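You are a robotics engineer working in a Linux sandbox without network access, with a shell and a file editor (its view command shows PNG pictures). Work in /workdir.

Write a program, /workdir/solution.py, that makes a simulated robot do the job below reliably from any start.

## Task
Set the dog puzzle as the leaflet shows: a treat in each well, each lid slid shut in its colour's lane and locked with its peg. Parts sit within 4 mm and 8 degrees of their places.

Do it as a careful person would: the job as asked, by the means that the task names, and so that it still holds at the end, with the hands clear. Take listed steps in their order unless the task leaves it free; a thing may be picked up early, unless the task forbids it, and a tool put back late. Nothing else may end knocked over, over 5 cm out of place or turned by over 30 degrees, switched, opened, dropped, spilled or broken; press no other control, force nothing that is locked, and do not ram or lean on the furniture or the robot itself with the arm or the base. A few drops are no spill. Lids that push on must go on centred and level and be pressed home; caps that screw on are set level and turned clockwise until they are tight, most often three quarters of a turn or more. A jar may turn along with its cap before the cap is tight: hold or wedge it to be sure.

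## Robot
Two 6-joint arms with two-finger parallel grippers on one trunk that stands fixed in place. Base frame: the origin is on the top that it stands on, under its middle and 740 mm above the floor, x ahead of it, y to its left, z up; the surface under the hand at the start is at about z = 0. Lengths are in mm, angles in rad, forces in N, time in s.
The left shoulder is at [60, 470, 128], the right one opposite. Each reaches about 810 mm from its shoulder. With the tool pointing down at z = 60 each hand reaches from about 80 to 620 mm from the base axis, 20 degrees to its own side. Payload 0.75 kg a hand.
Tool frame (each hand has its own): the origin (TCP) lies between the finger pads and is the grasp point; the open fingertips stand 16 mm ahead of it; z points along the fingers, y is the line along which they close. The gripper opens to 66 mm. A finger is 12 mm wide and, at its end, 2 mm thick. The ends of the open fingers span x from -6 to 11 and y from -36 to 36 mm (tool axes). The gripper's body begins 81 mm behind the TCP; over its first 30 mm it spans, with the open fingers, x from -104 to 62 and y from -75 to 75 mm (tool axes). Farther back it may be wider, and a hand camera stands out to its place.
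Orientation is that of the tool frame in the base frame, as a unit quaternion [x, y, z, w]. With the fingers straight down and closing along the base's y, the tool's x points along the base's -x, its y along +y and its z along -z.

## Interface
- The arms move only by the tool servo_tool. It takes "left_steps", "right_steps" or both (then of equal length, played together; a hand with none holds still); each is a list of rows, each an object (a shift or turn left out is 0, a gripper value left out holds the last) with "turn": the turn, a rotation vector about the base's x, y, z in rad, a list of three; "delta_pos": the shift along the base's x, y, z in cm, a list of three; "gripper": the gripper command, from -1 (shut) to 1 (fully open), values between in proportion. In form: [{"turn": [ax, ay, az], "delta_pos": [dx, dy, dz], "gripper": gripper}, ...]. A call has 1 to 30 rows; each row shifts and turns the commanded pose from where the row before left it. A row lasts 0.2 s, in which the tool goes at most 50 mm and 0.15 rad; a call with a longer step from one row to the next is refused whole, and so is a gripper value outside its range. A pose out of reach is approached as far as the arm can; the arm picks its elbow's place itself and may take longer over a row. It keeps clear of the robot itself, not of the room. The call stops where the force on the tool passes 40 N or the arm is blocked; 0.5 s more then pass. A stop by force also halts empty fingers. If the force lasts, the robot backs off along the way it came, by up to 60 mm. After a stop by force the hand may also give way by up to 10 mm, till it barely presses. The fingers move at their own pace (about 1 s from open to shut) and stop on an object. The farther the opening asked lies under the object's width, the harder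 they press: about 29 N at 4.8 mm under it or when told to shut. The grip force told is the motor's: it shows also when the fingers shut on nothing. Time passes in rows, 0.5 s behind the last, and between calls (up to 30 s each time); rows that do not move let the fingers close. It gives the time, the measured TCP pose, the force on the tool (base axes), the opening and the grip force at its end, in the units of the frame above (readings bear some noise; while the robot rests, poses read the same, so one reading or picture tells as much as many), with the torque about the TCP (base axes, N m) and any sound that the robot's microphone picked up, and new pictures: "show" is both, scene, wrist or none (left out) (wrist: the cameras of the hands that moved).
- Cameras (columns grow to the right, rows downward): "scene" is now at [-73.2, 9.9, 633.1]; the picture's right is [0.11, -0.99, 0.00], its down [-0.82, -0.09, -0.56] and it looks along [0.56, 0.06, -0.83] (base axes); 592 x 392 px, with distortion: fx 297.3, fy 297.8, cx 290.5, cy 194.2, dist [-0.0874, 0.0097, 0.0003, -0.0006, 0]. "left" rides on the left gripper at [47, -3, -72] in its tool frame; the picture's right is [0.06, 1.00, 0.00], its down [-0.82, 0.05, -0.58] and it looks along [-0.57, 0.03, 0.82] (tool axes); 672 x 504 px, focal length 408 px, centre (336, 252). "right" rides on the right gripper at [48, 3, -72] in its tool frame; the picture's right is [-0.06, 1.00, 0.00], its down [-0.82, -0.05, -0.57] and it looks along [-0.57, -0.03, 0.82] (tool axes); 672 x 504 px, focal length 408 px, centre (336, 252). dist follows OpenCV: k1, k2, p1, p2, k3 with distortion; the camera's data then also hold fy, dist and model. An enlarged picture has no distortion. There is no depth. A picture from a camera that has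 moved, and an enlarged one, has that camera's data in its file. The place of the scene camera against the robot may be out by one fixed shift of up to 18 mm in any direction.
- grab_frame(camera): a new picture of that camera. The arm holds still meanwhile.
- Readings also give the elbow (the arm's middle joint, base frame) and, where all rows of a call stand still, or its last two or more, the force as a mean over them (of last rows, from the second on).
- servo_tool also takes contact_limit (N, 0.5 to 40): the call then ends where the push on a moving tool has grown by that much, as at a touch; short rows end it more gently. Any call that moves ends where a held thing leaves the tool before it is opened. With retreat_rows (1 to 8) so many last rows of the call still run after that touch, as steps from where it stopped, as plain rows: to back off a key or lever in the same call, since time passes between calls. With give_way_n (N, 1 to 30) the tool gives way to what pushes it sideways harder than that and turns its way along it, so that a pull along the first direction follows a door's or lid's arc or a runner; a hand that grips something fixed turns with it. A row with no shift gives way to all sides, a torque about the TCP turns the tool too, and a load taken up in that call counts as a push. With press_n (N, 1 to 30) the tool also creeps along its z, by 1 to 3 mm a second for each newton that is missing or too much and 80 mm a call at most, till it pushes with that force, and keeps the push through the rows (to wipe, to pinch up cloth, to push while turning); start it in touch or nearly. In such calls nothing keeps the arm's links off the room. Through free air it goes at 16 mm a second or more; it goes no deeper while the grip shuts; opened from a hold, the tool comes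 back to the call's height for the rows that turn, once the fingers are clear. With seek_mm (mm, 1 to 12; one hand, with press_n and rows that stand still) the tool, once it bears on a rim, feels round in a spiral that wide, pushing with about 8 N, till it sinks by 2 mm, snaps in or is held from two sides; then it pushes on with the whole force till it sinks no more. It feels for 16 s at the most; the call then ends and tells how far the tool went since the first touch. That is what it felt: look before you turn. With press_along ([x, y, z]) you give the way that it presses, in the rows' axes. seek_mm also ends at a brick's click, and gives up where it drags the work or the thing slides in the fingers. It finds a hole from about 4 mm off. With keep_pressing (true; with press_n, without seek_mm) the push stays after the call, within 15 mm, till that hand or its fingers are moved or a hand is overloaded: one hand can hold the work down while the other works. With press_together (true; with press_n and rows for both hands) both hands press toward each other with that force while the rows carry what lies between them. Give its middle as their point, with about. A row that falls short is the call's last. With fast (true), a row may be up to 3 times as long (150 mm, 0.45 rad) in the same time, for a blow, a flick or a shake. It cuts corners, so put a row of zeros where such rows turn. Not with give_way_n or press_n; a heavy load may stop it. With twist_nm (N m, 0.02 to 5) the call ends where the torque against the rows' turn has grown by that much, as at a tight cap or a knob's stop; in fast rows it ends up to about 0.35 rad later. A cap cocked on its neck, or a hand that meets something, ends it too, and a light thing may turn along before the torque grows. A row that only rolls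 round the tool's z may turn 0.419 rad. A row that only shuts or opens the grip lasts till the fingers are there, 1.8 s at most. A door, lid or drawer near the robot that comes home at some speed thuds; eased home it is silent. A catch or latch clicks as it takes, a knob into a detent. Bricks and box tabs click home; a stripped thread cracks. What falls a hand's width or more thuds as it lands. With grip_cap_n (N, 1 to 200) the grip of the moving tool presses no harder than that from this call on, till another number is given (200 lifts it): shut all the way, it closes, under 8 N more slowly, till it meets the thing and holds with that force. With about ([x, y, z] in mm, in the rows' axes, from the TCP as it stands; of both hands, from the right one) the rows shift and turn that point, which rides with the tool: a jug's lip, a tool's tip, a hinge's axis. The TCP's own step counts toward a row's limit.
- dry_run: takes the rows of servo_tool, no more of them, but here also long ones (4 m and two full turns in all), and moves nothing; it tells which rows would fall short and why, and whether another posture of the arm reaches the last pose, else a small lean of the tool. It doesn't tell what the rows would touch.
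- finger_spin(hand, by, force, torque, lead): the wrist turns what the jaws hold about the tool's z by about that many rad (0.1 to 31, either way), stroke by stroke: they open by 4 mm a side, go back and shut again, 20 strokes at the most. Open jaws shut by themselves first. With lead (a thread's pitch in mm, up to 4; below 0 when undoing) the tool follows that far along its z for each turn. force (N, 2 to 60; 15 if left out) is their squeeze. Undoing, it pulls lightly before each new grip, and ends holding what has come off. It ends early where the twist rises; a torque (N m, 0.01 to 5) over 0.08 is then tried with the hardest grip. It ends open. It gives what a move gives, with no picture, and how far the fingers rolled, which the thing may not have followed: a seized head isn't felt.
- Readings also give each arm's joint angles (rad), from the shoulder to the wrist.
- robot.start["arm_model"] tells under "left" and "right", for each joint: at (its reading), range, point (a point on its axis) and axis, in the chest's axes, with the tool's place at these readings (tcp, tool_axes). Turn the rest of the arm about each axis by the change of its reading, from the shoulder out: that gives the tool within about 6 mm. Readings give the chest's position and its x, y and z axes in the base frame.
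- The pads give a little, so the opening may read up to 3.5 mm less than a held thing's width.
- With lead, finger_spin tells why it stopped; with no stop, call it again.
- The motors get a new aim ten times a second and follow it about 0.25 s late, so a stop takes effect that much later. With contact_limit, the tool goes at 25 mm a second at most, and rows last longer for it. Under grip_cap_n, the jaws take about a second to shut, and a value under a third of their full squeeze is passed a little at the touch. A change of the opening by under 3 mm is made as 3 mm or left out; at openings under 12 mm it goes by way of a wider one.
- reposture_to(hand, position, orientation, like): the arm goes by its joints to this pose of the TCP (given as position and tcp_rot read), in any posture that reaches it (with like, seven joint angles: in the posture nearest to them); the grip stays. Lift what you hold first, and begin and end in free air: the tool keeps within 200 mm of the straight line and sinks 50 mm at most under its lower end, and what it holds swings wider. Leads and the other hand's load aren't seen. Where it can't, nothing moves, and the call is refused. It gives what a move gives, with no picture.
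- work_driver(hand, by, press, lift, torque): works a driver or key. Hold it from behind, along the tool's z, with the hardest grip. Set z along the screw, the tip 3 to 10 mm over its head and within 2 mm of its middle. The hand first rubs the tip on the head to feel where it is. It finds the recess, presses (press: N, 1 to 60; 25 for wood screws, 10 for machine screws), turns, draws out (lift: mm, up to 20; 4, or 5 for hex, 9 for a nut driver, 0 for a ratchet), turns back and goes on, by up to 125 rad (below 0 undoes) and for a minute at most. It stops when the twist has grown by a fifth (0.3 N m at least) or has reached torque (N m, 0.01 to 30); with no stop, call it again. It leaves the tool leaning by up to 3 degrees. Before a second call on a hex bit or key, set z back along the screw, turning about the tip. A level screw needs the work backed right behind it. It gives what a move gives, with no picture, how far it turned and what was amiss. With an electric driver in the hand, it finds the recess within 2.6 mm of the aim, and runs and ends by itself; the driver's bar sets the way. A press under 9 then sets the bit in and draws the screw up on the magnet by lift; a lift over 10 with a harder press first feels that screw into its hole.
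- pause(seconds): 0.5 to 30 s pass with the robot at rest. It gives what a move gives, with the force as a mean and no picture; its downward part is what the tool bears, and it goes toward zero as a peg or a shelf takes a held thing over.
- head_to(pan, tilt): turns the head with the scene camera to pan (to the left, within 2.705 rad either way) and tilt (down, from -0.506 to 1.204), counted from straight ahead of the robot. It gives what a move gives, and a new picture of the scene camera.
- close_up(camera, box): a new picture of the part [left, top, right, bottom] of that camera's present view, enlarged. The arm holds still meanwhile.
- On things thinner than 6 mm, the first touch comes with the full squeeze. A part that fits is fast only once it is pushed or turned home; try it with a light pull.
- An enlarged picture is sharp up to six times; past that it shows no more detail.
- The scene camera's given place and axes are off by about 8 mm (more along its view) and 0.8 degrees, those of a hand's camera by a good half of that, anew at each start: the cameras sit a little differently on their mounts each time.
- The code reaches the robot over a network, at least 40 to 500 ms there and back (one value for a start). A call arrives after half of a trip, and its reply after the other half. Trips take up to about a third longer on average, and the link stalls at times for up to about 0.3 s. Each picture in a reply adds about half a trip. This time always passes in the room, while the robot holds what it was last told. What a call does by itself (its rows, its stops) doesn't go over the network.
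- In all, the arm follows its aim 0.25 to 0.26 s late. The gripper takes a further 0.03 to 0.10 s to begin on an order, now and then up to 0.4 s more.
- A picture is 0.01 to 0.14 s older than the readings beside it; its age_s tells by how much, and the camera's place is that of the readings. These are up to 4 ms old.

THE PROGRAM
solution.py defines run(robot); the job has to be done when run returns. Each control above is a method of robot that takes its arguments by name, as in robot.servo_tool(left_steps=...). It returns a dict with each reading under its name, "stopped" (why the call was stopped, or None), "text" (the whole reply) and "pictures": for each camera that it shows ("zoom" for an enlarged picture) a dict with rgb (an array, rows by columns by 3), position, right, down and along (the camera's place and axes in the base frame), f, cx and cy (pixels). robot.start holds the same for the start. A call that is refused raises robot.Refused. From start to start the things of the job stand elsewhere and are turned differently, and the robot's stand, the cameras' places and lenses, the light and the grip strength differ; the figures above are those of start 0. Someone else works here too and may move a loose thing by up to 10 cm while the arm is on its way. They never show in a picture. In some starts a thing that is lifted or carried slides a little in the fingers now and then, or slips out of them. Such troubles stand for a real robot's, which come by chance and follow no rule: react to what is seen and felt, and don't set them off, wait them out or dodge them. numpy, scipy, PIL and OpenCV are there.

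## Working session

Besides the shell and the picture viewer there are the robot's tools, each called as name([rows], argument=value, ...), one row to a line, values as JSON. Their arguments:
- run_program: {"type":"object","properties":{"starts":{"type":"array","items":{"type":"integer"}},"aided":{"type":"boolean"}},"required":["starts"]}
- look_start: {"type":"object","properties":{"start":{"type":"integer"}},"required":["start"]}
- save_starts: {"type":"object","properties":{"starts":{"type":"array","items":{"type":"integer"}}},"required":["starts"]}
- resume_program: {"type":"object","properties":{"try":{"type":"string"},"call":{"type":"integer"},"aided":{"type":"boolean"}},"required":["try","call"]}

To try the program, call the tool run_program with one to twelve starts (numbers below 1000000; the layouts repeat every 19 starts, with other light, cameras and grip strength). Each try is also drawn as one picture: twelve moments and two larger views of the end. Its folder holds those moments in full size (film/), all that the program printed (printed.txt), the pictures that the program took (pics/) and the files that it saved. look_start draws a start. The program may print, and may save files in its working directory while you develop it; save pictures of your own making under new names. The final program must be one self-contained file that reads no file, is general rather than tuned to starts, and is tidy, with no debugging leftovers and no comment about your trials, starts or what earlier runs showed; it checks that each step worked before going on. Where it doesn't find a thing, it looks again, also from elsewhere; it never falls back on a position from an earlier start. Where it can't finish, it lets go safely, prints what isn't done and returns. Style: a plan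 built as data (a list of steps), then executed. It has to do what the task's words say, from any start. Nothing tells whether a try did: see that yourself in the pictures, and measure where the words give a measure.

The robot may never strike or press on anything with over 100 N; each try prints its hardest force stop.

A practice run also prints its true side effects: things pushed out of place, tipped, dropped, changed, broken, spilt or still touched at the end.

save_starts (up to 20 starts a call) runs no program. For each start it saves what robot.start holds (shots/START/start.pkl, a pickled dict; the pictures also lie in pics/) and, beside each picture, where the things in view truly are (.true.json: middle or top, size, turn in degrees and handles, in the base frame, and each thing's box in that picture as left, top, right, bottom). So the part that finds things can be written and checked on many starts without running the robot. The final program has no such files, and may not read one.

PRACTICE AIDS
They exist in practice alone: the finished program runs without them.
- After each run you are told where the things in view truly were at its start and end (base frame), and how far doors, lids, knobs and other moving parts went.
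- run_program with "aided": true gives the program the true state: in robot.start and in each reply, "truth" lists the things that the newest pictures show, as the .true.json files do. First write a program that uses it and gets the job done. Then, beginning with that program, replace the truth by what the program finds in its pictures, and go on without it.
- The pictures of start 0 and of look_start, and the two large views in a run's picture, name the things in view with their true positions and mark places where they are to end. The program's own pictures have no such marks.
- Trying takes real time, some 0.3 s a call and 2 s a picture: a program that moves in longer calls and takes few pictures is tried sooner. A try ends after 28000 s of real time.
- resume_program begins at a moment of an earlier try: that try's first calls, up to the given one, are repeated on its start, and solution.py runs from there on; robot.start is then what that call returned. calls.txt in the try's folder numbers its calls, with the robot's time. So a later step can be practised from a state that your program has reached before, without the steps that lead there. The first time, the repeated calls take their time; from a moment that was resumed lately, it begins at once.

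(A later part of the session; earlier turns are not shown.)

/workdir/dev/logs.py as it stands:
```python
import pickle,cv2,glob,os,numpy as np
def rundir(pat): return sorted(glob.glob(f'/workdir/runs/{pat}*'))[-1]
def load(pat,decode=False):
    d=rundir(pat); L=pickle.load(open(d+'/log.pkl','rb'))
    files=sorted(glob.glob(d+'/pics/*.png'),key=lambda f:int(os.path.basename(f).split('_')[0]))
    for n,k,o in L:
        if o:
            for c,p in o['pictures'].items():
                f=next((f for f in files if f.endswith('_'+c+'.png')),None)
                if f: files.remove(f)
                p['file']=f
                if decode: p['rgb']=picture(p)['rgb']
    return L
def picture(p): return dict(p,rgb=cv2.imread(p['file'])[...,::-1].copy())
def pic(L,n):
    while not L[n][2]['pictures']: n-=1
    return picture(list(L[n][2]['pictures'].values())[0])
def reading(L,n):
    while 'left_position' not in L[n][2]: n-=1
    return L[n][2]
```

```bash
cd /workdir; ls runs | tail -20; ls runs/023_start210 runs/023_start210/pics | head -120; cat runs/023_start210/printed.txt; cat src/70_job.py
```

```text
021_start126
021_start127
021_start128
021_start134
022_start43
022_start45
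022_start47
022_start50
023_start200
023_start202
023_start204
023_start205
023_start206
023_start208
023_start209
023_start210
023_start212
023_start214
023_start216
023_start218
runs/023_start210:
calls.txt
film
film.png
pics
printed.txt
solution.py

runs/023_start210/pics:
000_left.json
000_left.png
000_right.json
000_right.png
000_scene.json
000_scene.png
004_left.json
004_left.png
005_right.json
005_right.png
006_scene.json
006_scene.png
007_zoom.json
007_zoom.png
010_left.json
010_left.png
012_left.json
012_left.png
016_left.json
016_left.png
019_left.json
019_left.png
024_right.json
024_right.png
026_right.json
026_right.png
029_right.json
029_right.png
031_right.json
031_right.png
034_scene.json
034_scene.png
035_zoom.json
035_zoom.png
036_scene.json
036_scene.png
039_right.json
039_right.png
041_right.json
041_right.png
047_right.json
047_right.png
059_right.json
059_right.png
062_right.json
062_right.png
080_left.json
080_left.png
086_left.json
086_left.png
095_left.json
095_left.png
097_left.json
097_left.png
103_left.json
103_left.png
111_left.json
111_left.png
115_right.json
115_right.png
120_right.json
120_right.png
127_right.json
127_right.png
130_right.json
130_right.png
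147_left.json
147_left.png
153_left.json
153_left.png
160_left.json
160_left.png
162_left.json
162_left.png
167_left.json
167_left.png
175_left.json
175_left.png
179_right.json
179_right.png
184_right.json
184_right.png
190_right.json
190_right.png
192_right.json
192_right.png
209_left.json
209_left.png
215_left.json
215_left.png
222_left.json
222_left.png
225_left.json
225_left.png
232_left.json
232_left.png
239_left.json
239_left.png
243_right.json
243_right.png
248_right.json
248_right.png
255_right.json
255_right.png
258_right.json
258_right.png
263_right.json
263_right.png
271_right.json
271_right.png
276_left.json
While trying to lock the green lid with its peg: the green peg is not where it was.
While trying to lock the green lid with its peg: the green peg is not where it was.
The puzzle is set.
# ---------------------------------------------------------------- the job

GRIP_FORCE = {"treat": 5.0, "lid": 200.0, "peg": 200.0}
TRIES = 14
DIRECT_COST = 6.0           # above this, standing a part aside and taking it anew is considered


@dataclass(eq=False)
class Step:
    """One line of the plan: a part is to end at a place in a lane, given in the board's frame."""
    text: str
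    action: str
    shape: Shape
    lane: int
    y: float
    z: float
    release_z: float = DECK_Z       # where the fingers let it go
    aim_z: float = DECK_Z + 4.5     # where it is brought exactly over its place
    aim: float = 0.8                # and how exactly
    leeway_x: float = 3.0           # how far off it may end across the lane
    leeway_y: tuple = (-3.5, 3.5)   # and along it
    leeway_z: float = 4.0
    leeway_tilt: float = 6 * DEG

    @property
    def place(self):
        return shift(LANE_X[self.lane], self.y, self.z)

    def met_by(self, shape, seat):
        if shape is not self.shape or seat is None:
            return False
        x, y, z = seat[:3, 3] - self.place[:3, 3]
        spin = wrap(heading(seat) * shape.symmetry) / shape.symmetry
        return (abs(x) < self.leeway_x and self.leeway_y[0] < y < self.leeway_y[1] and -8 < z < self.leeway_z
                and tilt(seat) < self.leeway_tilt and abs(spin) < 7.6 * DEG)


def make_plan():
    """The leaflet's order: all treats, then all lids, then all pegs."""
    plan = [Step(f"put a treat into the {name} lane's well", "set_part", TREAT, lane, WELL_Y, FLOOR_Z,
                 release_z=DECK_Z - 7, aim_z=DECK_Z - 7, aim=1.0, leeway_x=8.0, leeway_y=(-8.0, 8.0),
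                 leeway_z=10.0, leeway_tilt=25 * DEG)
            for lane, name in COLOUR_NAMES.items()]
    for lane, name in COLOUR_NAMES.items():
        plan += [Step(f"lay the {name} lid into its lane", "set_part", LIDS[lane], lane, LID_LAID_Y, DECK_Z,
                      aim_z=RAIL_Z + 4, leeway_y=(-25.0, 75.0)),
                 Step(f"slide the {name} lid shut", "slide_lid", LIDS[lane], lane, LID_SHUT_Y, DECK_Z)]
    return plan + [Step(f"lock the {name} lid with its peg", "set_part", PEGS[lane], lane, HOLE_Y, FLOOR_Z,
                        release_z=FLOOR_Z + 1) for lane, name in COLOUR_NAMES.items()]


def nearest_equal(shape, pose):
    """Of the motions that leave a part looking the same, the one nearest to a pose."""
    spins = turn(2, np.linspace(0, 2 * np.pi, 720 if shape.symmetry == YAWS else shape.symmetry, endpoint=False))
    spins = np.concatenate([end @ spins for end in shape.ends])
    return spins[np.einsum("nij,ij->n", spins[:, :3, :3], pose[:3, :3]).argmax()]


class Job(World):
    """Carries out the steps of a plan."""

    def __init__(self, robot, plan):
        super().__init__(robot)
        self.plan = plan
        self.setbacks = (Setback, robot.Refused, ValueError, cv2.error)     # the last two from a fit that breaks down

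    def prepare(self):
        for _ in range(4):
            try:
                for arm in self.arms:
                    self.calibrate_camera(arm)
                self.calibrate_arms()
                return self.find_parts(tumbled=False)
            except self.setbacks as setback:
                print(f"Starting the measurements again: {setback}.")
                for arm in self.arms:
                    arm.errors = np.zeros(18)
                self.head_error = np.eye(4)
        raise Setback("the arms could not be measured against the board")

    def done(self, step):
        return any(step.met_by(part.shape, part.seat) for part in self.parts)

    def ready(self, step):
        """Whether a step is open and the steps before it in its lane are done."""
        earlier = self.plan[:self.plan.index(step)]
        return not self.done(step) and all(self.done(other) for other in earlier if other.lane == step.lane)

    def settle(self, part):
        """Counts a part that was just seen as set if it is where a step wants it; tells whether it is."""
        seat = inverse(self.board) @ self.pose_of(part)
        if part.shape.kind == "lid":
            flat = shift(LANE_X[part.shape.colour], seat[1, 3], DECK_Z)
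            under_lips = 0 < seat[1, 3] < WALL_Y and norm((seat - flat)[:3, 3]) < 8 and tilt(seat) < 20 * DEG
            seat = flat if under_lips else seat
        if any(step.met_by(part.shape, seat) for step in self.plan):
            part.pose, part.seat = None, seat
        return part.seat is not None

    def execute(self):
        """Always takes the first step that is ready, and ends with a look at all that was set."""
        tries, reviewed = dict.fromkeys(self.plan, 0), False
        while True:
            step = next((step for step in self.plan if self.ready(step) and tries[step] < TRIES), None)
            if step:
                tries[step] += 1
                self.attempt(step.text, getattr(self, step.action), step)
            elif reviewed:
                return
            reviewed = not step
            if not step or (tries[step] % 5 == 0 and not self.done(step)):
                self.review()

    def attempt(self, text, action, *arguments):
        try:
            action(*arguments)
        except self.setbacks as setback:
            print(f"While trying to {text}: {setback}.")
            for arm in self.arms:
                arm.mishaps.append(arm.goal)
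            self.recover()

    def recover(self):
        """Lifts the hands clear and looks over the table afresh; notes a lost load and lets go of a caught one."""
        for failed in range(3):
            try:
                if load := self.load():
                    load.arm.grip(0)
                    if load.arm.opening < load.shape.width - 7:
                        load.arm, load.place = None, load.arm.pose[:3, 3]
                    elif failed and self.pose_in_hand(load)[2, 3] < LIP_Z:
                        self.let_go(load, self.pose_in_hand(load))
                for arm in self.arms:
                    below = transform(arm.pose, PAD)[2] - (45 if load and load.arm is arm else 5)
                    arm.rise(CLEAR_Z - below)
                self.find_board()
                if not self.load():
                    self.find_parts(tumbled=True)
                return
            except self.setbacks as setback:
                print(f"While looking again: {setback}.")

    def review(self):
        """Checks that the lids and pegs that were set are still in their places."""
        self.empty_hands()
        for part in sorted(self.parts, key=lambda part: (part.shape.kind, part.shape.colour)):
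            if part.seat is not None and part.shape is not TREAT and not self.load():
                self.attempt(f"check the {part.shape}", self.check, part)

    def check(self, part):
        self.inspect(part)
        return self.settle(part)

    def empty_hands(self):
        for _ in range(3):
            if part := self.load():
                self.attempt(f"put the {part.shape} down", self.stand_aside, part)

    # choosing

    def allowed(self, arm, tool, lift, margin):
        """Near its own body, the robot has the last word on what it can reach, with a margin toward that body."""
        toward = min(((body - tool[:3, 3]) * [1, 1, 0] for body in (np.zeros(3), arm.kinematics.shoulder)), key=norm)
        if norm(toward) > 230:
            return True
        self.park(but=arm)
        beyond = shift(*margin * (unit(toward) - 2.5 * Z)) @ tool
        return arm.reaches(self.route(arm, shift(z=lift) @ tool) + [arm.joints_for(beyond)])

    def release_pose(self, step):
        return self.board @ shift(LANE_X[step.lane], step.y, step.release_z)

    def care_cost(self, arm, tools):
        """Setting a part into the board takes an upright hand, a good view of the board and one of the part's side."""
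        end_on = np.exp(-(np.arccos(-(tools[..., :3, :3] @ unit(PAD - arm.eye[:3, 3]))[..., 2]) / (17 * DEG)) ** 2)
        return 6 * lean_of(tools) ** 2 + 1.5 * end_on + blindness(arm, shift(z=15) @ tools, self.board)

    def seat_costs(self, step, solids):
        """By arm, the cost of setting a step's part with each hold."""
        shape, pose = step.shape, self.release_pose(step)
        tools = pose @ holds(GRIP_HEIGHT[shape.kind])
        costs = {arm: hold_costs(arm, shape, pose, solids, 6) + self.care_cost(arm, tools) for arm in self.arms}
        return {arm: by_heading(costs[arm])[::YAWS // shape.symmetry].min(0) for arm in self.arms}

    def stages(self, part, step, giver):
        """Bare places that suit both the giving arm and the one that is to set the part."""
        solids = self.solids(but=part)
        seats = self.seat_costs(step, solids)
        taker = min(self.arms, key=lambda arm: seats[arm].min())
        spots = grid(np.arange(100, 521, 30), np.arange(-420, 421, 30), [0.0])
        gaps = np.min([(spots @ faces[:, :3].T - faces[:, 3])[:, :16:2].max(1) for faces in solids], 0)
        if self.dish is not None:
            gaps = np.minimum(gaps, norm(spots[:, :2] - self.dish) - 95)
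        costs = sum((norm(spots[:, :2] - arm.kinematics.shoulder[:2]) - 400) ** 2 / 100 for arm in (giver, taker))
        costs += 0.3 * norm(spots - self.release_pose(step)[:3, 3]) - 4 * np.minimum(gaps, 75)
        room = norm(part.shape.corners[:, :2]).max() + 12
        chosen = []
        for spot in spots[gaps > room][np.argsort(costs[gaps > room])]:
            if len(chosen) < 10 and all(norm(spot - other) > 45 for other in chosen):
                chosen.append(spot)
        stages = []
        for spot in chosen:
            tables = {arm: by_heading(hold_costs(arm, part.shape, shift(*spot), solids, 14)) for arm in self.arms}
            onward = np.min([tables[arm] + seats[arm] + grip_costs(part.shape) for arm in self.arms], (0, 2, 3))
            stages.append(Stage(shift(*spot), tables, onward + 2))
        return stages

    def plan_pick(self, part, step):
        """The best way to take a loose part to its seat or to a place where it can be taken anew."""
        solids, shape, upright = self.solids(but=part), part.shape, tilt(part.pose) < 45 * DEG
        options, picks, leeway = holds(GRIP_HEIGHT[shape.kind]), [], 2.0 * min(part.troubles, 2)
        for arm in self.arms:
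            for end in shape.ends[:1 if upright else 2]:
                costs = hold_costs(arm, shape, part.pose @ end, solids, 14, leeway)
                costs += (grip_costs(shape) if upright else 0) + 0.8 * (norm(arm.lack(arm.home)) < 45)
                picks.append((costs, arm, end))

        def grasps(onward):
            totals = [(costs + onward[arm], arm, end) for costs, arm, end in picks]
            best = [Grasp(costs.flat[index], arm, end, options.reshape(-1, 4, 4)[index])
                    for costs, arm, end in totals for index in np.argsort(costs, axis=None)[:40]]
            return sorted((grasp for grasp in best if np.isfinite(grasp.cost)), key=lambda grasp: grasp.cost)

        onward = self.seat_costs(step, solids)
        if not any(grasp.cost < DIRECT_COST + 1 for grasp in grasps(onward)):
            for stage in self.stages(part, step, min(picks, key=lambda pick: pick[0].min())[1]):
                onward = {arm: np.minimum(onward[arm], (stage.holds[arm] + stage.onward[:, None, None]).min(0))
                          for arm in self.arms}
        for grasp in grasps(onward):
            if self.allowed(grasp.arm, part.pose @ grasp.end @ grasp.hold, lift_over(part.pose), 6 - leeway * 1.5):
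                part.pose = part.pose @ grasp.end
                return grasp.arm, grasp.hold
        part.troubles += 1
        raise Setback(f"no hand can take the {shape} where it lies")

    def choose_part(self, step):
        """The part for a step; of the treats, the handiest loose one."""
        parts = [part for part in self.parts if part.shape is step.shape and part.seat is None]
        if not parts:
            raise Setback(f"no {step.shape} is left")
        part = min(parts, key=lambda part: 300 * part.troubles + (
            2000 * part.searches if part.pose is None else norm(part.pose[:3, 3] - self.board[:3, 3])))
        if part.pose is None:
            self.search(part)
        return part

    # handling

    def set_part(self, step):
        part = self.load()
        if part and part.shape is not step.shape:
            return self.stand_aside(part)
        if not part:
            part = self.choose_part(step)
            if self.floor(transform(part.pose, part.shape.middle)) > 0 and self.check(part):
                return
            self.pick(part, step)
        goals = self.release_pose(step) @ turn(2, np.arange(step.shape.symmetry) * 2 * np.pi / step.shape.symmetry)
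        costs = self.costs_as_held(part, goals) + self.care_cost(part.arm, goals @ part.hold)
        if costs.min() < DIRECT_COST or costs.min() < self.best_stage(part, step)[0]:
            self.insert(part, step, inverse(self.board) @ goals[costs.argmin()])
        else:
            self.stand_aside(part)

    def costs_as_held(self, part, goals):
        arm, solids = part.arm, self.solids(but=part)
        return work_cost(arm, goals @ part.hold, lift_over(goals[0]), arm.opening + 7, solids, 2.0)

    def best_stage(self, part, step):
        """The cost and pose of the best place to stand the held part on its way to a step's seat."""
        options = [(np.inf, None)]
        for stage in self.stages(part, step, part.arm):
            poses = stage.pose @ turn(2, np.arange(YAWS) * 2 * np.pi / YAWS)
            options += zip(self.costs_as_held(part, poses) + np.minimum(stage.onward, 99), poses)
        return min(options, key=first)

    def watch_loose(self, arm, part, within):
        """Refits a part that is about to be taken; one that turns out to be set must not be pulled out."""
        self.watch_part(arm, part, within)
        if self.settle(part):
            raise Setback(f"the {part.shape} is in the board already")

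    def pick(self, part, step):
        arm, hold = self.plan_pick(part, step)
        for _ in range(4):
            hover, middle = shift(z=lift_over(part.pose)) @ part.pose @ hold, transform(part.pose, part.shape.middle)
            ahead = transform(inverse(hover @ arm.eye), middle)
            looker = self.aim_at(middle, 200) if ahead[1] < -0.5 * ahead[2] else None
            if not looker:
                self.travel(arm, hover, WIDE_OPEN)
            self.watch_loose(looker or arm, part, 45 if part.shape is TREAT else 130)
            hoverer, (arm, hold) = arm, self.plan_pick(part, step)
            change = difference(shift(z=lift_over(part.pose)) @ part.pose @ hold, hover)
            if looker or (arm is hoverer and norm(change[:3]) < 25 * DEG and norm(change[3:]) < 30):
                break
        width, grasp = grip_width(part.shape, hold), part.pose @ hold
        above = transform(part.pose, part.shape.corners)[:, 2].max() + 14 - transform(grasp, PAD)[2]
        self.travel(arm, shift(z=lift_over(part.pose)) @ grasp, WIDE_OPEN)
        arm.glide(shift(z=above) @ grasp, within=(3.0, 5.0), opening=width + 14)
        before = part.pose
        self.watch_loose(arm, part, 25)
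        part.pose = part.pose @ nearest_equal(part.shape, inverse(part.pose) @ before)
        change = difference(part.pose @ shift(*part.shape.middle), before @ shift(*part.shape.middle))
        if norm(change[:3]) > 25 * DEG or norm(change[3:]) > 16:
            raise Setback(f"the {part.shape} lies differently now")
        grasp = part.pose @ hold
        arm.glide(shift(z=above - 4) @ grasp, within=(2.0, 6.0))
        arm.glide(grasp, stride=10.0, within=(1.0, 2.0))
        if arm.lack(grasp)[2] < -4.5:
            raise Setback(f"the fingers do not get down round the {part.shape}")
        arm.grip(0, GRIP_FORCE[part.shape.kind])
        if not part.shape.width - 6 < arm.opening < width + 3:
            arm.grip(width + 14)
            raise Setback(f"the fingers did not close on the {part.shape}")
        hold = inverse(part.pose) @ arm.pose
        part.hold = hold @ shift(y=transform(inverse(hold), GRIP_HEIGHT[part.shape.kind] * Z)[1])
        lift, part.arm, part.pose = lift_over(part.pose), arm, None
        arm.rise(lift)
        self.watch_load(part, arm.look())

    def let_go(self, part, pose):
        arm = part.arm
        part.arm, part.pose = None, pose
        arm.grip(arm.opening + 7)
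        arm.rise(25)
        arm.rise(25, WIDE_OPEN)

    def insert(self, part, step, seat):
        """Lowers the held part into the board, looking at both on the way, and lets it go there."""
        arm, high = part.arm, step.release_z + lift_over(seat)

        def tool_at(height):
            return self.board @ shift(z=height - step.release_z) @ seat @ part.hold

        def lower(height, **options):
            fingertips = transform(part.hold, finger_section(0, 1, 0))[:, 2].min()
            return arm.glide(tool_at(max(height, DECK_Z + 0.5 - fingertips)), inverse(part.hold)[:3, 3], **options)

        def watch():
            view = arm.look()
            self.watch_load(part, view)
            self.watch_board(arm, view, seat[:3, 3])
            if np.isinf(self.costs_as_held(part, self.board @ seat[None])[0]):
                raise Setback(f"the {part.shape} cannot be set the way it is held now")

        self.travel(arm, tool_at(high))
        watch()
        lower(high - 5, within=(6.0, 12.0))
        entered = max(step.aim_z - 14.5, step.release_z)
        for _ in range(3):
            lower(LIP_Z + 6, within=(1.5, 3.0))
            watch()
            lower(step.aim_z, stride=8.0, within=(step.aim, 2.0))
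            if lower(entered, stride=4.0, within=(np.inf, 1.5)) < 4.5:
                break
            arm.rise(LIP_Z + 16 - self.pose_in_hand(part)[2, 3])
        else:
            raise Setback(f"the {part.shape} does not go in")
        if entered > step.release_z:
            left = (self.pose_in_hand(part) - self.board @ seat)[2, 3]
            arm.glide(shift(z=-left) @ arm.pose, stride=8.0, within=(np.inf, 1.5))
        rest = self.board @ shift(z=step.z - step.release_z) @ seat
        self.let_go(part, rest)
        if not self.locate(arm, part, rest, 30):
            part.pose = rest
            arm.mishaps.append(arm.goal)
            self.inspect(part)
        if not self.settle(part):
            raise Setback(f"the {part.shape} does not sit right")

    def stand_aside(self, part):
        """Stands the held part on the table, where a hand can take it in a way that suits its seat."""
        steps = [step for step in self.plan if step.shape is part.shape]
        arm, (cost, pose) = part.arm, self.best_stage(part, min(steps, key=self.done))
        if np.isinf(cost):
            pose = self.pose_in_hand(part)
            self.lay_down(part, shift(z=-transform(pose, part.shape.corners)[:, 2].min()) @ pose)
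            raise Setback(f"there is no room to stand the {part.shape} up")
        self.travel(arm, shift(z=lift_over(pose)) @ pose @ part.hold)
        self.watch_load(part, arm.look())
        arm.glide(shift(z=10) @ pose @ part.hold, inverse(part.hold)[:3, 3], within=(4.0, 4.0))
        self.lay_down(part, pose)

    def lay_down(self, part, pose):
        """Lowers the held part until it rests, at a pose on the table or before, and leaves it there."""
        arm = part.arm
        arm.glide(shift(z=-2) @ pose @ part.hold, inverse(part.hold)[:3, 3], stride=6.0, within=(np.inf, 2.0))
        self.let_go(part, pose)
        arm.rise(CLEAR_Z + 5 - transform(arm.pose, PAD)[2])

    def slide_lid(self, step):
        """Pushes the lid home by its knob, between open fingers, so that it stays flat in its lane."""
        self.empty_hands()
        lid = next(part for part in self.parts if part.shape is step.shape)
        opening, options = 2 * KNOB_RADIUS + 14, []
        cages = holds(22.0)[np.abs(holds(22.0)[..., 1, 1]) > 0.85]
        pushes = cages @ shift(y=np.sign(cages[:, 1, 1]) * 7)

        def in_lane(y):
            return self.board @ shift(LANE_X[step.lane], y, DECK_Z)

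        for arm in self.arms:
            costs = sum(work_cost(arm, in_lane(y) @ pushes, 30, opening, self.solids(but=lid))
                        for y in (lid.seat[1, 3] - 7, LID_SHUT_Y + 3))
            turning = np.abs(arm.joints_for(in_lane(step.y) @ cages) - arm.joints_for(arm.pose)).max(-1)
            costs += 0.5 * turning + 8 * (1 - np.abs(cages[:, 1, 1]))
            costs += 2 * blindness(arm, shift(z=40) @ in_lane(step.y) @ cages, self.board)
            options.append((costs.min(), arm, costs.argmin()))
        cost, arm, index = min(options, key=first)
        if np.isinf(cost) or self.load():
            raise Setback("no hand can get behind its knob")
        self.travel(arm, shift(z=35) @ in_lane(lid.seat[1, 3]) @ cages[index], WIDE_OPEN)
        self.watch_part(arm, lid, 30)
        if not self.settle(lid):
            raise Setback("it does not lie in its lane")
        if self.done(step):
            return
        start = in_lane(lid.seat[1, 3]) @ cages[index]
        arm.glide(shift(z=20) @ start, within=(3.0, 5.0), opening=opening)
        if arm.glide(start, stride=10.0, within=(2.0, 2.5)) > 6:
            raise Setback("the fingers do not get down round its knob")
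        along = self.board[:3, 1]
        arm.glide(in_lane(LID_SHUT_Y - 8) @ pushes[index], way=along, stride=12.0, within=(2.0, 3.0))
        arm.glide(in_lane(LID_SHUT_Y + 1.5) @ pushes[index], way=along, stride=4.0, within=(np.inf, 2.0))
        pushed = inverse(self.board) @ arm.pose @ inverse(pushes[index])
        lid.seat = shift(LANE_X[step.lane], pushed[1, 3], DECK_Z)
        arm.grip(opening + 8)
        arm.rise(25)
        arm.rise(20, WIDE_OPEN)
        self.watch_part(arm, lid, 100)
        self.settle(lid)

    def finish(self):
        """Leaves the hands empty and clear."""
        self.empty_hands()
        self.park()


def run(robot):
    job = Job(robot, make_plan())
    for phase in ((job.prepare, job.execute), (job.finish,)):
        try:
            for action in phase:
                action()
        except job.setbacks as setback:
            print(f"Giving up: {setback}.")
    left = [step.text for step in job.plan if not job.done(step)]
    print("Not done: " + "; ".join(left) + "." if left else "The puzzle is set.")
```

```bash
cd /workdir; tail -75 runs/023_start210/calls.txt | cut -c1-150; ls runs/023_start210/pics/*.png | tail -32 | tr '\n' ' '; cat dev/mont.py
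```

```text
609 979.7 s dry_run
610 979.9 s dry_run
611 980.0 s dry_run
612 980.2 s dry_run
613 980.4 s dry_run
614 980.5 s dry_run
615 980.7 s dry_run
616 980.8 s dry_run
617 981.0 s dry_run
618 983.0 s servo_tool
619 983.2 s grab_frame
620 983.8 s dry_run
621 983.9 s dry_run
622 984.1 s dry_run
623 984.3 s dry_run
624 984.4 s dry_run
625 984.6 s dry_run
626 986.0 s servo_tool
627 986.2 s grab_frame
628 986.8 s dry_run
629 986.9 s dry_run
630 987.1 s dry_run
631 987.2 s dry_run
632 987.4 s dry_run
633 987.5 s dry_run
634 992.2 s servo_tool
635 994.0 s servo_tool
636 995.5 s servo_tool
637 996.5 s servo_tool
638 996.7 s grab_frame
639 998.0 s servo_tool
640 999.6 s servo_tool
641 1001.1 s servo_tool
642 1002.1 s servo_tool
643 1003.4 s servo_tool
644 1005.9 s servo_tool
645 1006.0 s grab_frame
646 1012.8 s servo_tool
647 1015.5 s servo_tool
648 1015.6 s grab_frame
649 1016.9 s servo_tool
650 1018.5 s servo_tool
651 1019.6 s servo_tool
652 1019.7 s grab_frame
653 1021.6 s servo_tool
654 1023.0 s servo_tool
655 1024.3 s servo_tool
656 1025.3 s servo_tool
657 1026.4 s servo_tool
658 1027.5 s servo_tool
659 1028.9 s servo_tool
660 1030.0 s servo_tool
661 1031.0 s servo_tool
662 1032.7 s servo_tool
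663 1033.9 s servo_tool
664 1034.1 s grab_frame
665 1038.0 s servo_tool
666 1038.1 s grab_frame
667 1040.3 s servo_tool
668 1040.4 s grab_frame
669 1042.7 s servo_tool
670 1042.9 s grab_frame
671 1044.8 s servo_tool
672 1044.9 s grab_frame
673 1051.8 s servo_tool
674 1052.8 s servo_tool
675 1053.0 s grab_frame
676 1054.9 s servo_tool
677 1055.0 s grab_frame
678 1057.3 s servo_tool
679 1057.5 s grab_frame
680 1059.6 s servo_tool
681 1059.7 s grab_frame
682 1066.6 s servo_tool
683 1068.0 s servo_tool
runs/023_start210/pics/593_left.png runs/023_start210/pics/605_left.png runs/023_start210/pics/609_right.png runs/023_start210/pics/614_right.png runs/023_start210/pics/620_right.png runs/023_start210/pics/623_right.png runs/023_start210/pics/628_right.png runs/023_start210/pics/640_right.png runs/023_start210/pics/642_right.png runs/023_start210/pics/644_scene.png runs/023_start210/pics/645_zoom.png runs/023_start210/pics/646_scene.png runs/023_start210/pics/648_right.png runs/023_start210/pics/650_scene.png runs/023_start210/pics/651_zoom.png runs/023_start210/pics/652_scene.png runs/023_start210/pics/661_left.png runs/023_start210/pics/672_left.png runs/023_start210/pics/680_left.png runs/023_start210/pics/691_left.png runs/023_start210/pics/698_left.png runs/023_start210/pics/701_left.png runs/023_start210/pics/705_left.png runs/023_start210/pics/718_left.png runs/023_start210/pics/720_left.png runs/023_start210/pics/722_left.png runs/023_start210/pics/724_left.png runs/023_start210/pics/726_left.png runs/023_start210/pics/729_left.png runs/023_start210/pics/731_left.png runs/023_start210/pics/733_left.png runs/023_start210/pics/735_left.png import sys,numpy as np
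from PIL import Image
def mont(files,out,cols=3,scale=1.0):
    ims=[Image.open(f).convert('RGB') if isinstance(f,str) else Image.fromarray(f) for f in files]
    ims=[i.resize((int(i.width*scale),int(i.height*scale)),Image.LANCZOS) for i in ims]
    w=max(i.width for i in ims);h=max(i.height for i in ims)
    rows=(len(ims)+cols-1)//cols
    M=Image.new('RGB',(w*cols,h*rows))
    for k,i in enumerate(ims): M.paste(i,((k%cols)*w,(k//cols)*h))
    M.save(out)
if __name__=='__main__':
    mont(sys.argv[4:],sys.argv[1],int(sys.argv[2]),float(sys.argv[3]))
```

```bash
cd /workdir/runs/023_start210/pics; python /workdir/dev/mont.py /workdir/dev/m.png 3 0.8 036_scene.png 640_right.png 642_right.png 646_scene.png 648_right.png 652_scene.png 661_left.png 672_left.png 680_left.png
```

```text
(no output)
```

View /workdir/dev/m.png

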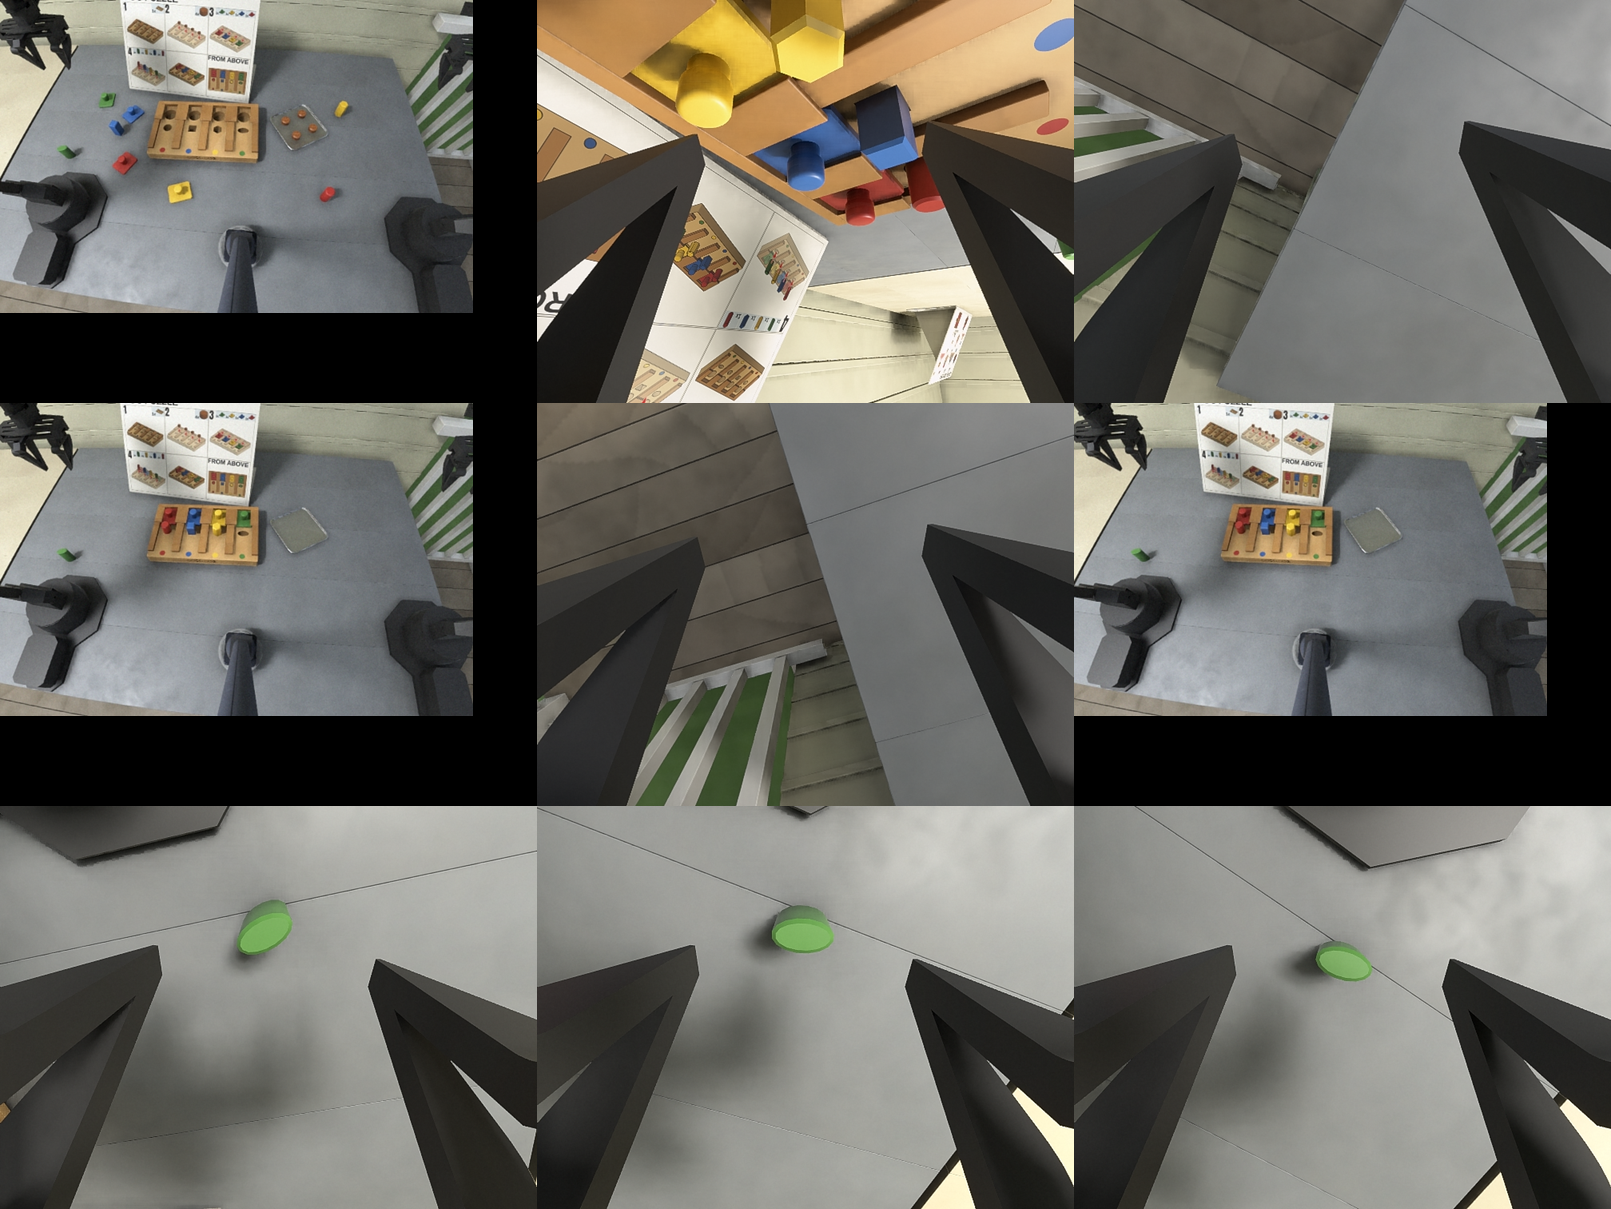

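```bash
cd /workdir; cat src/35_finding.py; cat dev/t_scene.py; cat dev/t20.py; cat dev/lib.py; ls shots | tr '\n' ' '
```

```text
# ---------------------------------------------------------------- finding things

def on_table(point):
    return -200 < point[0] < 740 and abs(point[1]) < 610


def spot_board(view, camera):
    """The board's rough pose, up to half a turn, from the patch of wood that has its size."""
    cell, origin = 4.0, np.array([-200.0, -700.0])
    cells = grid(np.arange(260), np.arange(350))
    pixels = view.project(transform(inverse(camera), np.c_[cells * cell + origin, np.full(len(cells), DECK_Z)]))
    labels, shown = view.lookup(view.labels, pixels), view.shows(pixels)
    wood = np.where(np.isin(labels, (WOOD, BROWN)), 1, np.where(labels == OTHER, -1, 0)) * shown
    wood, best = wood.reshape(260, 350).astype(np.float32), (0.3, None)
    offsets = grid(*[np.arange(-55, 56) * cell] * 2)
    for yaw in np.arange(0, 180, 5) * DEG:
        outside = (np.abs(offsets @ turn(2, yaw)[:2, :2]) - BOARD_HALF).max(1).reshape(111, 111)
        template = (outside < 0) / (outside < 0).sum() - ((outside > 12) & (outside < 36)) / 3000
        scores = cv2.filter2D(wood, -1, template.astype(np.float32), borderType=cv2.BORDER_CONSTANT)
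        if scores.max() > best[0]:
            middle = np.array(np.unravel_index(scores.argmax(), scores.shape)) * cell + origin
            best = scores.max(), shift(*middle) @ turn(2, yaw)
    return best[1]


def spot_leaflet(view, camera):
    """The leaflet's pose, from the outline of its bright face; None if nothing looks like it."""
    light = cv2.GaussianBlur(np.log(view.image.min(2) + 30), (0, 0), 1.2)
    foot, top = LEAFLET[0], LEAFLET[1]
    outline = [(foot * [u, 1, 1], unit(top - foot)) for u in np.linspace(-0.95, 0.95, 14)]
    outline += [((foot + v * (top - foot)) * [u, 1, 1], u * X) for u in (-1, 1) for v in np.linspace(0.04, 0.6, 7)]
    points, inward = np.array(outline).transpose(1, 0, 2)

    def score(places, depth):
        poses = inverse(camera) @ shift(places[:, 0], places[:, 1]) @ turn(2, places[:, 2])
        inner, outer = (view.project(transform(poses, points + side * depth * inward)) for side in (1, -1))
        steps = np.clip(view.lookup(light, inner) - view.lookup(light, outer), -0.2, 0.3)
        return (steps * view.shows(inner) * view.shows(outer) * (view.lookup(view.labels, outer) != DARK)).mean(1)

    places = grid(np.arange(400, 860, 12), np.arange(-450, 451, 15), np.arange(-120, -59, 4) * DEG)
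    best = places[score(places, 12).argmax()]
    places = best + grid(np.arange(-14, 15, 2), np.arange(-15, 16, 3), np.arange(-4, 5) * DEG)
    scores = score(places, 6)
    best = places[scores.argmax()]
    return shift(*best[:2]) @ turn(2, best[2]) if scores.max() > 0.08 else None


def match_silhouette(view, camera, shape, box, poses):
    """Slides the silhouette of each pose over a box of the picture; gives (score, pose) for each."""
    sight = inverse(camera)
    outlines = [view.polygons(shape.pieces, sight @ pose) for pose in poses]
    size = max(np.ptp(np.vstack(polygons), axis=0).max() for polygons in outlines)
    scale, side = 40 / size, 52
    corner = box[:2] - 0.8 * side / scale
    own = view.labels == shape.colour
    evidence = np.dstack([own, view.labels == OTHER]) & (view.hidden == 0)[..., None]
    evidence = cv2.blur(evidence.astype(np.float32), (max(1, round(1 / scale)),) * 2)
    evidence = cv2.warpAffine(evidence, np.c_[np.eye(2), -corner] * scale, (box[2:] * scale + 1.6 * side).astype(int))
    matches = []
    for pose, polygons in zip(poses, outlines):
        middle = (np.vstack(polygons).min(0) + np.vstack(polygons).max(0)) / 2
        inside = np.zeros((side, side), np.uint8)
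        for polygon in polygons:
            fill(inside, (polygon - middle) * scale + side / 2)
        rim = cv2.dilate(inside, np.ones((9, 9), np.uint8)) - cv2.dilate(inside, np.ones((3, 3), np.uint8))
        template = (np.dstack([inside - 1.5 * rim, -0.7 * inside]) / inside.sum()).astype(np.float32)
        _, score, _, place = cv2.minMaxLoc(cv2.matchTemplate(evidence, template, cv2.TM_CCORR))
        centre = transform(pose, shape.middle)
        pixel = view.project(transform(sight, centre)) + (np.array(place) + side / 2) / scale + corner - middle
        matches.append((score, shift(*view.on_level(camera, pixel, centre[2]) - centre) @ pose))
    return matches


def spot_parts(view, camera, shape, floor, tumbled, near=None, within=np.inf):
    """The best resting pose on each patch of the part's colour, as (score, pose), best first.

    floor(point) tells the height of what a part would rest on there.
    """
    own = ((view.labels == shape.colour) & (view.hidden == 0)).astype(np.uint8)
    _, _, stats, centroids = cv2.connectedComponentsWithStats(cv2.morphologyEx(own, cv2.MORPH_CLOSE, np.ones((3, 3))))
    rests, found = shape.rests(tumbled), []
    for (*box, area), centroid in zip(stats[1:], centroids[1:]):
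        options = []
        for level in {floor(view.on_level(camera, centroid, z + shape.height / 2)) for z in (0, DECK_Z)}:
            point = view.on_level(camera, centroid, level + shape.height / 2)
            scale = transform(inverse(camera), point)[2] / view.focal
            if (not 100 < area * scale**2 < 12000 or scale * view.focal < 50 or not on_table(point)
                    or (near is not None and norm(point[:2] - near[:2]) > within)):
                continue
            for _ in range(2):
                matches = match_silhouette(view, camera, shape, np.array(box), shift(*point[:2], level) @ rests)
                score, pose = max(((score - 0.05 * (tilt(pose) > 0.1), pose) for score, pose in matches), key=first)
                point = transform(pose, shape.middle)
            (left, top), (right, bottom) = np.maximum(centroid + np.array([[-45], [45]]) / scale, 0).astype(int)
            crowding = np.clip(own[top:bottom, left:right].sum() / area - 1.3, 0, 1) * (shape.kind != "treat")
            options.append((score - 0.35 * crowding - 0.3 * (abs(floor(point) - level) > 15), pose))
        found += sorted(options, key=first)[-1:]
    return sorted(found, key=first, reverse=True)


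from lib import *
import pickle,json,time
names={'red sl':LIDS[RED],'blue sl':LIDS[BLUE],'yellow sl':LIDS[YELLOW],'green sl':LIDS[GREEN],'round':PEGS[RED],'square':PEGS[BLUE],'six':PEGS[YELLOW],'oval':PEGS[GREEN],'dog treat':TREAT}
for i in range(19):
    st=pickle.load(open(f'../shots/{i}/start.pkl','rb'));tr={'truth':json.load(open(glob.glob(f'../shots/{i}/pics/*scene.true.json')[0]))}
    if isinstance(tr['truth'],dict): tr['truth']=list(tr['truth'].values())[-1]
    p=st['pictures']['scene'];v=View(p,grey_of(p));C=v.read;t0=time.time()
    B=spot_board(v,C);Bt=truth_pose(find(tr,'board'));t1=time.time()
    s=f"{i} board {(B-Bt)[:2,3].round()} {wrap(2*(heading(B)-heading(Bt)))/2/DEG:.0f}"
    Lf=spot_leaflet(v,C);t=find(tr,'leaflet');t2=time.time()
    if t and Lf is not None: s+=f" leaf {(Lf-truth_pose(t))[:2,3].round()} {(heading(Lf)-heading(truth_pose(t)))/DEG:.0f}"
    else: s+=f' leaf {Lf is not None} {t is not None}'
    if Lf is not None: v.hide([LEAFLET],inverse(C)@Lf,1)
    for n,sh in names.items():
        T=[truth_pose(t) for t in tr['truth'] if n in t['name']]
        if sh is TREAT: v.hide([BOARD_CORNERS],inverse(C)@B,3)
        F=spot_parts(v,C,sh,lambda p:0,True)
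        s+=' | '+n[:3]
        for sc,P in F[:(5 if sh is TREAT else 2)]:
            d=min([norm((P-t)[:2,3]) for t in T],default=999)
            if d<45: s+=f" {sc:.2f}"+('L' if tilt(P)>.1 else '')
            elif sc>.2: s+=f" ({sc:.2f})"
        if sh.kind=='lid' and F and F[0][0]>.3: v.hide(sh.pieces,inverse(C)@F[0][1],1)
    print(s,'%.1f %.1f %.1f'%(t1-t0,t2-t1,time.time()-t2))
from lib import *
import pickle,json
from PIL import Image
st=pickle.load(open('../shots/208/start.pkl','rb'))
class R: start=st
def P(n,run='023_start208'):
    f=f'../runs/{run}/pics/{n}'; return dict(json.load(open(f+'.json')),rgb=np.array(Image.open(f+'.png').convert('RGB')))
if __name__=='__main__':
  ims=[]
  for side,names in (('left',['004_left']),('right',['000_right','005_right','007_right','010_right'])):
    arm=Arm(R,side)
    for n in names:
        p=P(n); g=grey_of(p); v=View(p,g); f=fit_fingers(v,arm.eye,arm.opening)
        d=to_vector(inverse(arm.eye)@inverse(f.pose))
        print(n,g,arm.opening,f.matched,f.expected,d[:3]/DEG,d[3:])
        im=np.clip(v.image,0,255).astype(np.uint8).copy()
        for pose,c in ((inverse(arm.eye),(255,0,0)),(f.pose,(0,255,0))):
            for poly in v.polygons(finger_pieces(arm.opening),pose): cv2.polylines(im,[poly.astype(np.int32)],True,c,1)
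        if n[:3] in('004','005'): ims+=[im[130:400],PAL[v.labels][130:400]]
  mont(ims,'m.png',2,1.0)
import sys,glob,types,numpy as np
sys.path.insert(0,'/workdir/dev')
from logs import load,pic,picture,rundir,reading
from mont import mont
exec(compile(''.join(open(f).read() for f in sorted(glob.glob('/workdir/src/*.py'))),'/tmp/all.py','exec'))
open('/tmp/all.py','w').write(''.join(open(f).read() for f in sorted(glob.glob('/workdir/src/*.py'))))
np.set_printoptions(precision=2,suppress=True,linewidth=200)
def truth_pose(t): return shift(*t['centre'][:2],t['foot_top_z'][0])@turn(2,t['yaw']*DEG)
def find(o,n): 
    r=[t for t in o['truth'] if n in t['name']];return r[0] if r else None
def draw(view,outline,pose,im=None,col=(0,255,0)):
    im=np.clip(view.image,0,255).astype(np.uint8).copy() if im is None else im
    P=outline(view,pose)[0];px=view.project(transform(pose,P))
    for u,k in zip(px,view.shows(px)):
        if np.abs(u).max()<3000: cv2.circle(im,tuple(np.rint(u).astype(int).tolist()),1,col if k else (255,0,255),-1)
    return im
PAL=np.array([[150,150,150],[255,0,0],[0,0,255],[255,255,0],[0,200,0],[140,60,0],[230,190,130],[0,0,0],[255,255,255]],np.uint8)
NAMES={'red sl':LIDS[RED],'blue sl':LIDS[BLUE],'yellow sl':LIDS[YELLOW],'green sl':LIDS[GREEN],'round':PEGS[RED],'square':PEGS[BLUE],'six':PEGS[YELLOW],'oval':PEGS[GREEN],'dog treat':TREAT}
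0 1 10 11 12 13 14 15 16 17 18 2 208 3 300 301 302 303 304 305 306 307 308 309 310 311 312 313 314 315 316 317 318 319 320 321 322 323 324 325 326 327 328 329 330 331 332 333 334 335 336 337 338 339 4 5 6 7 8 9 
```

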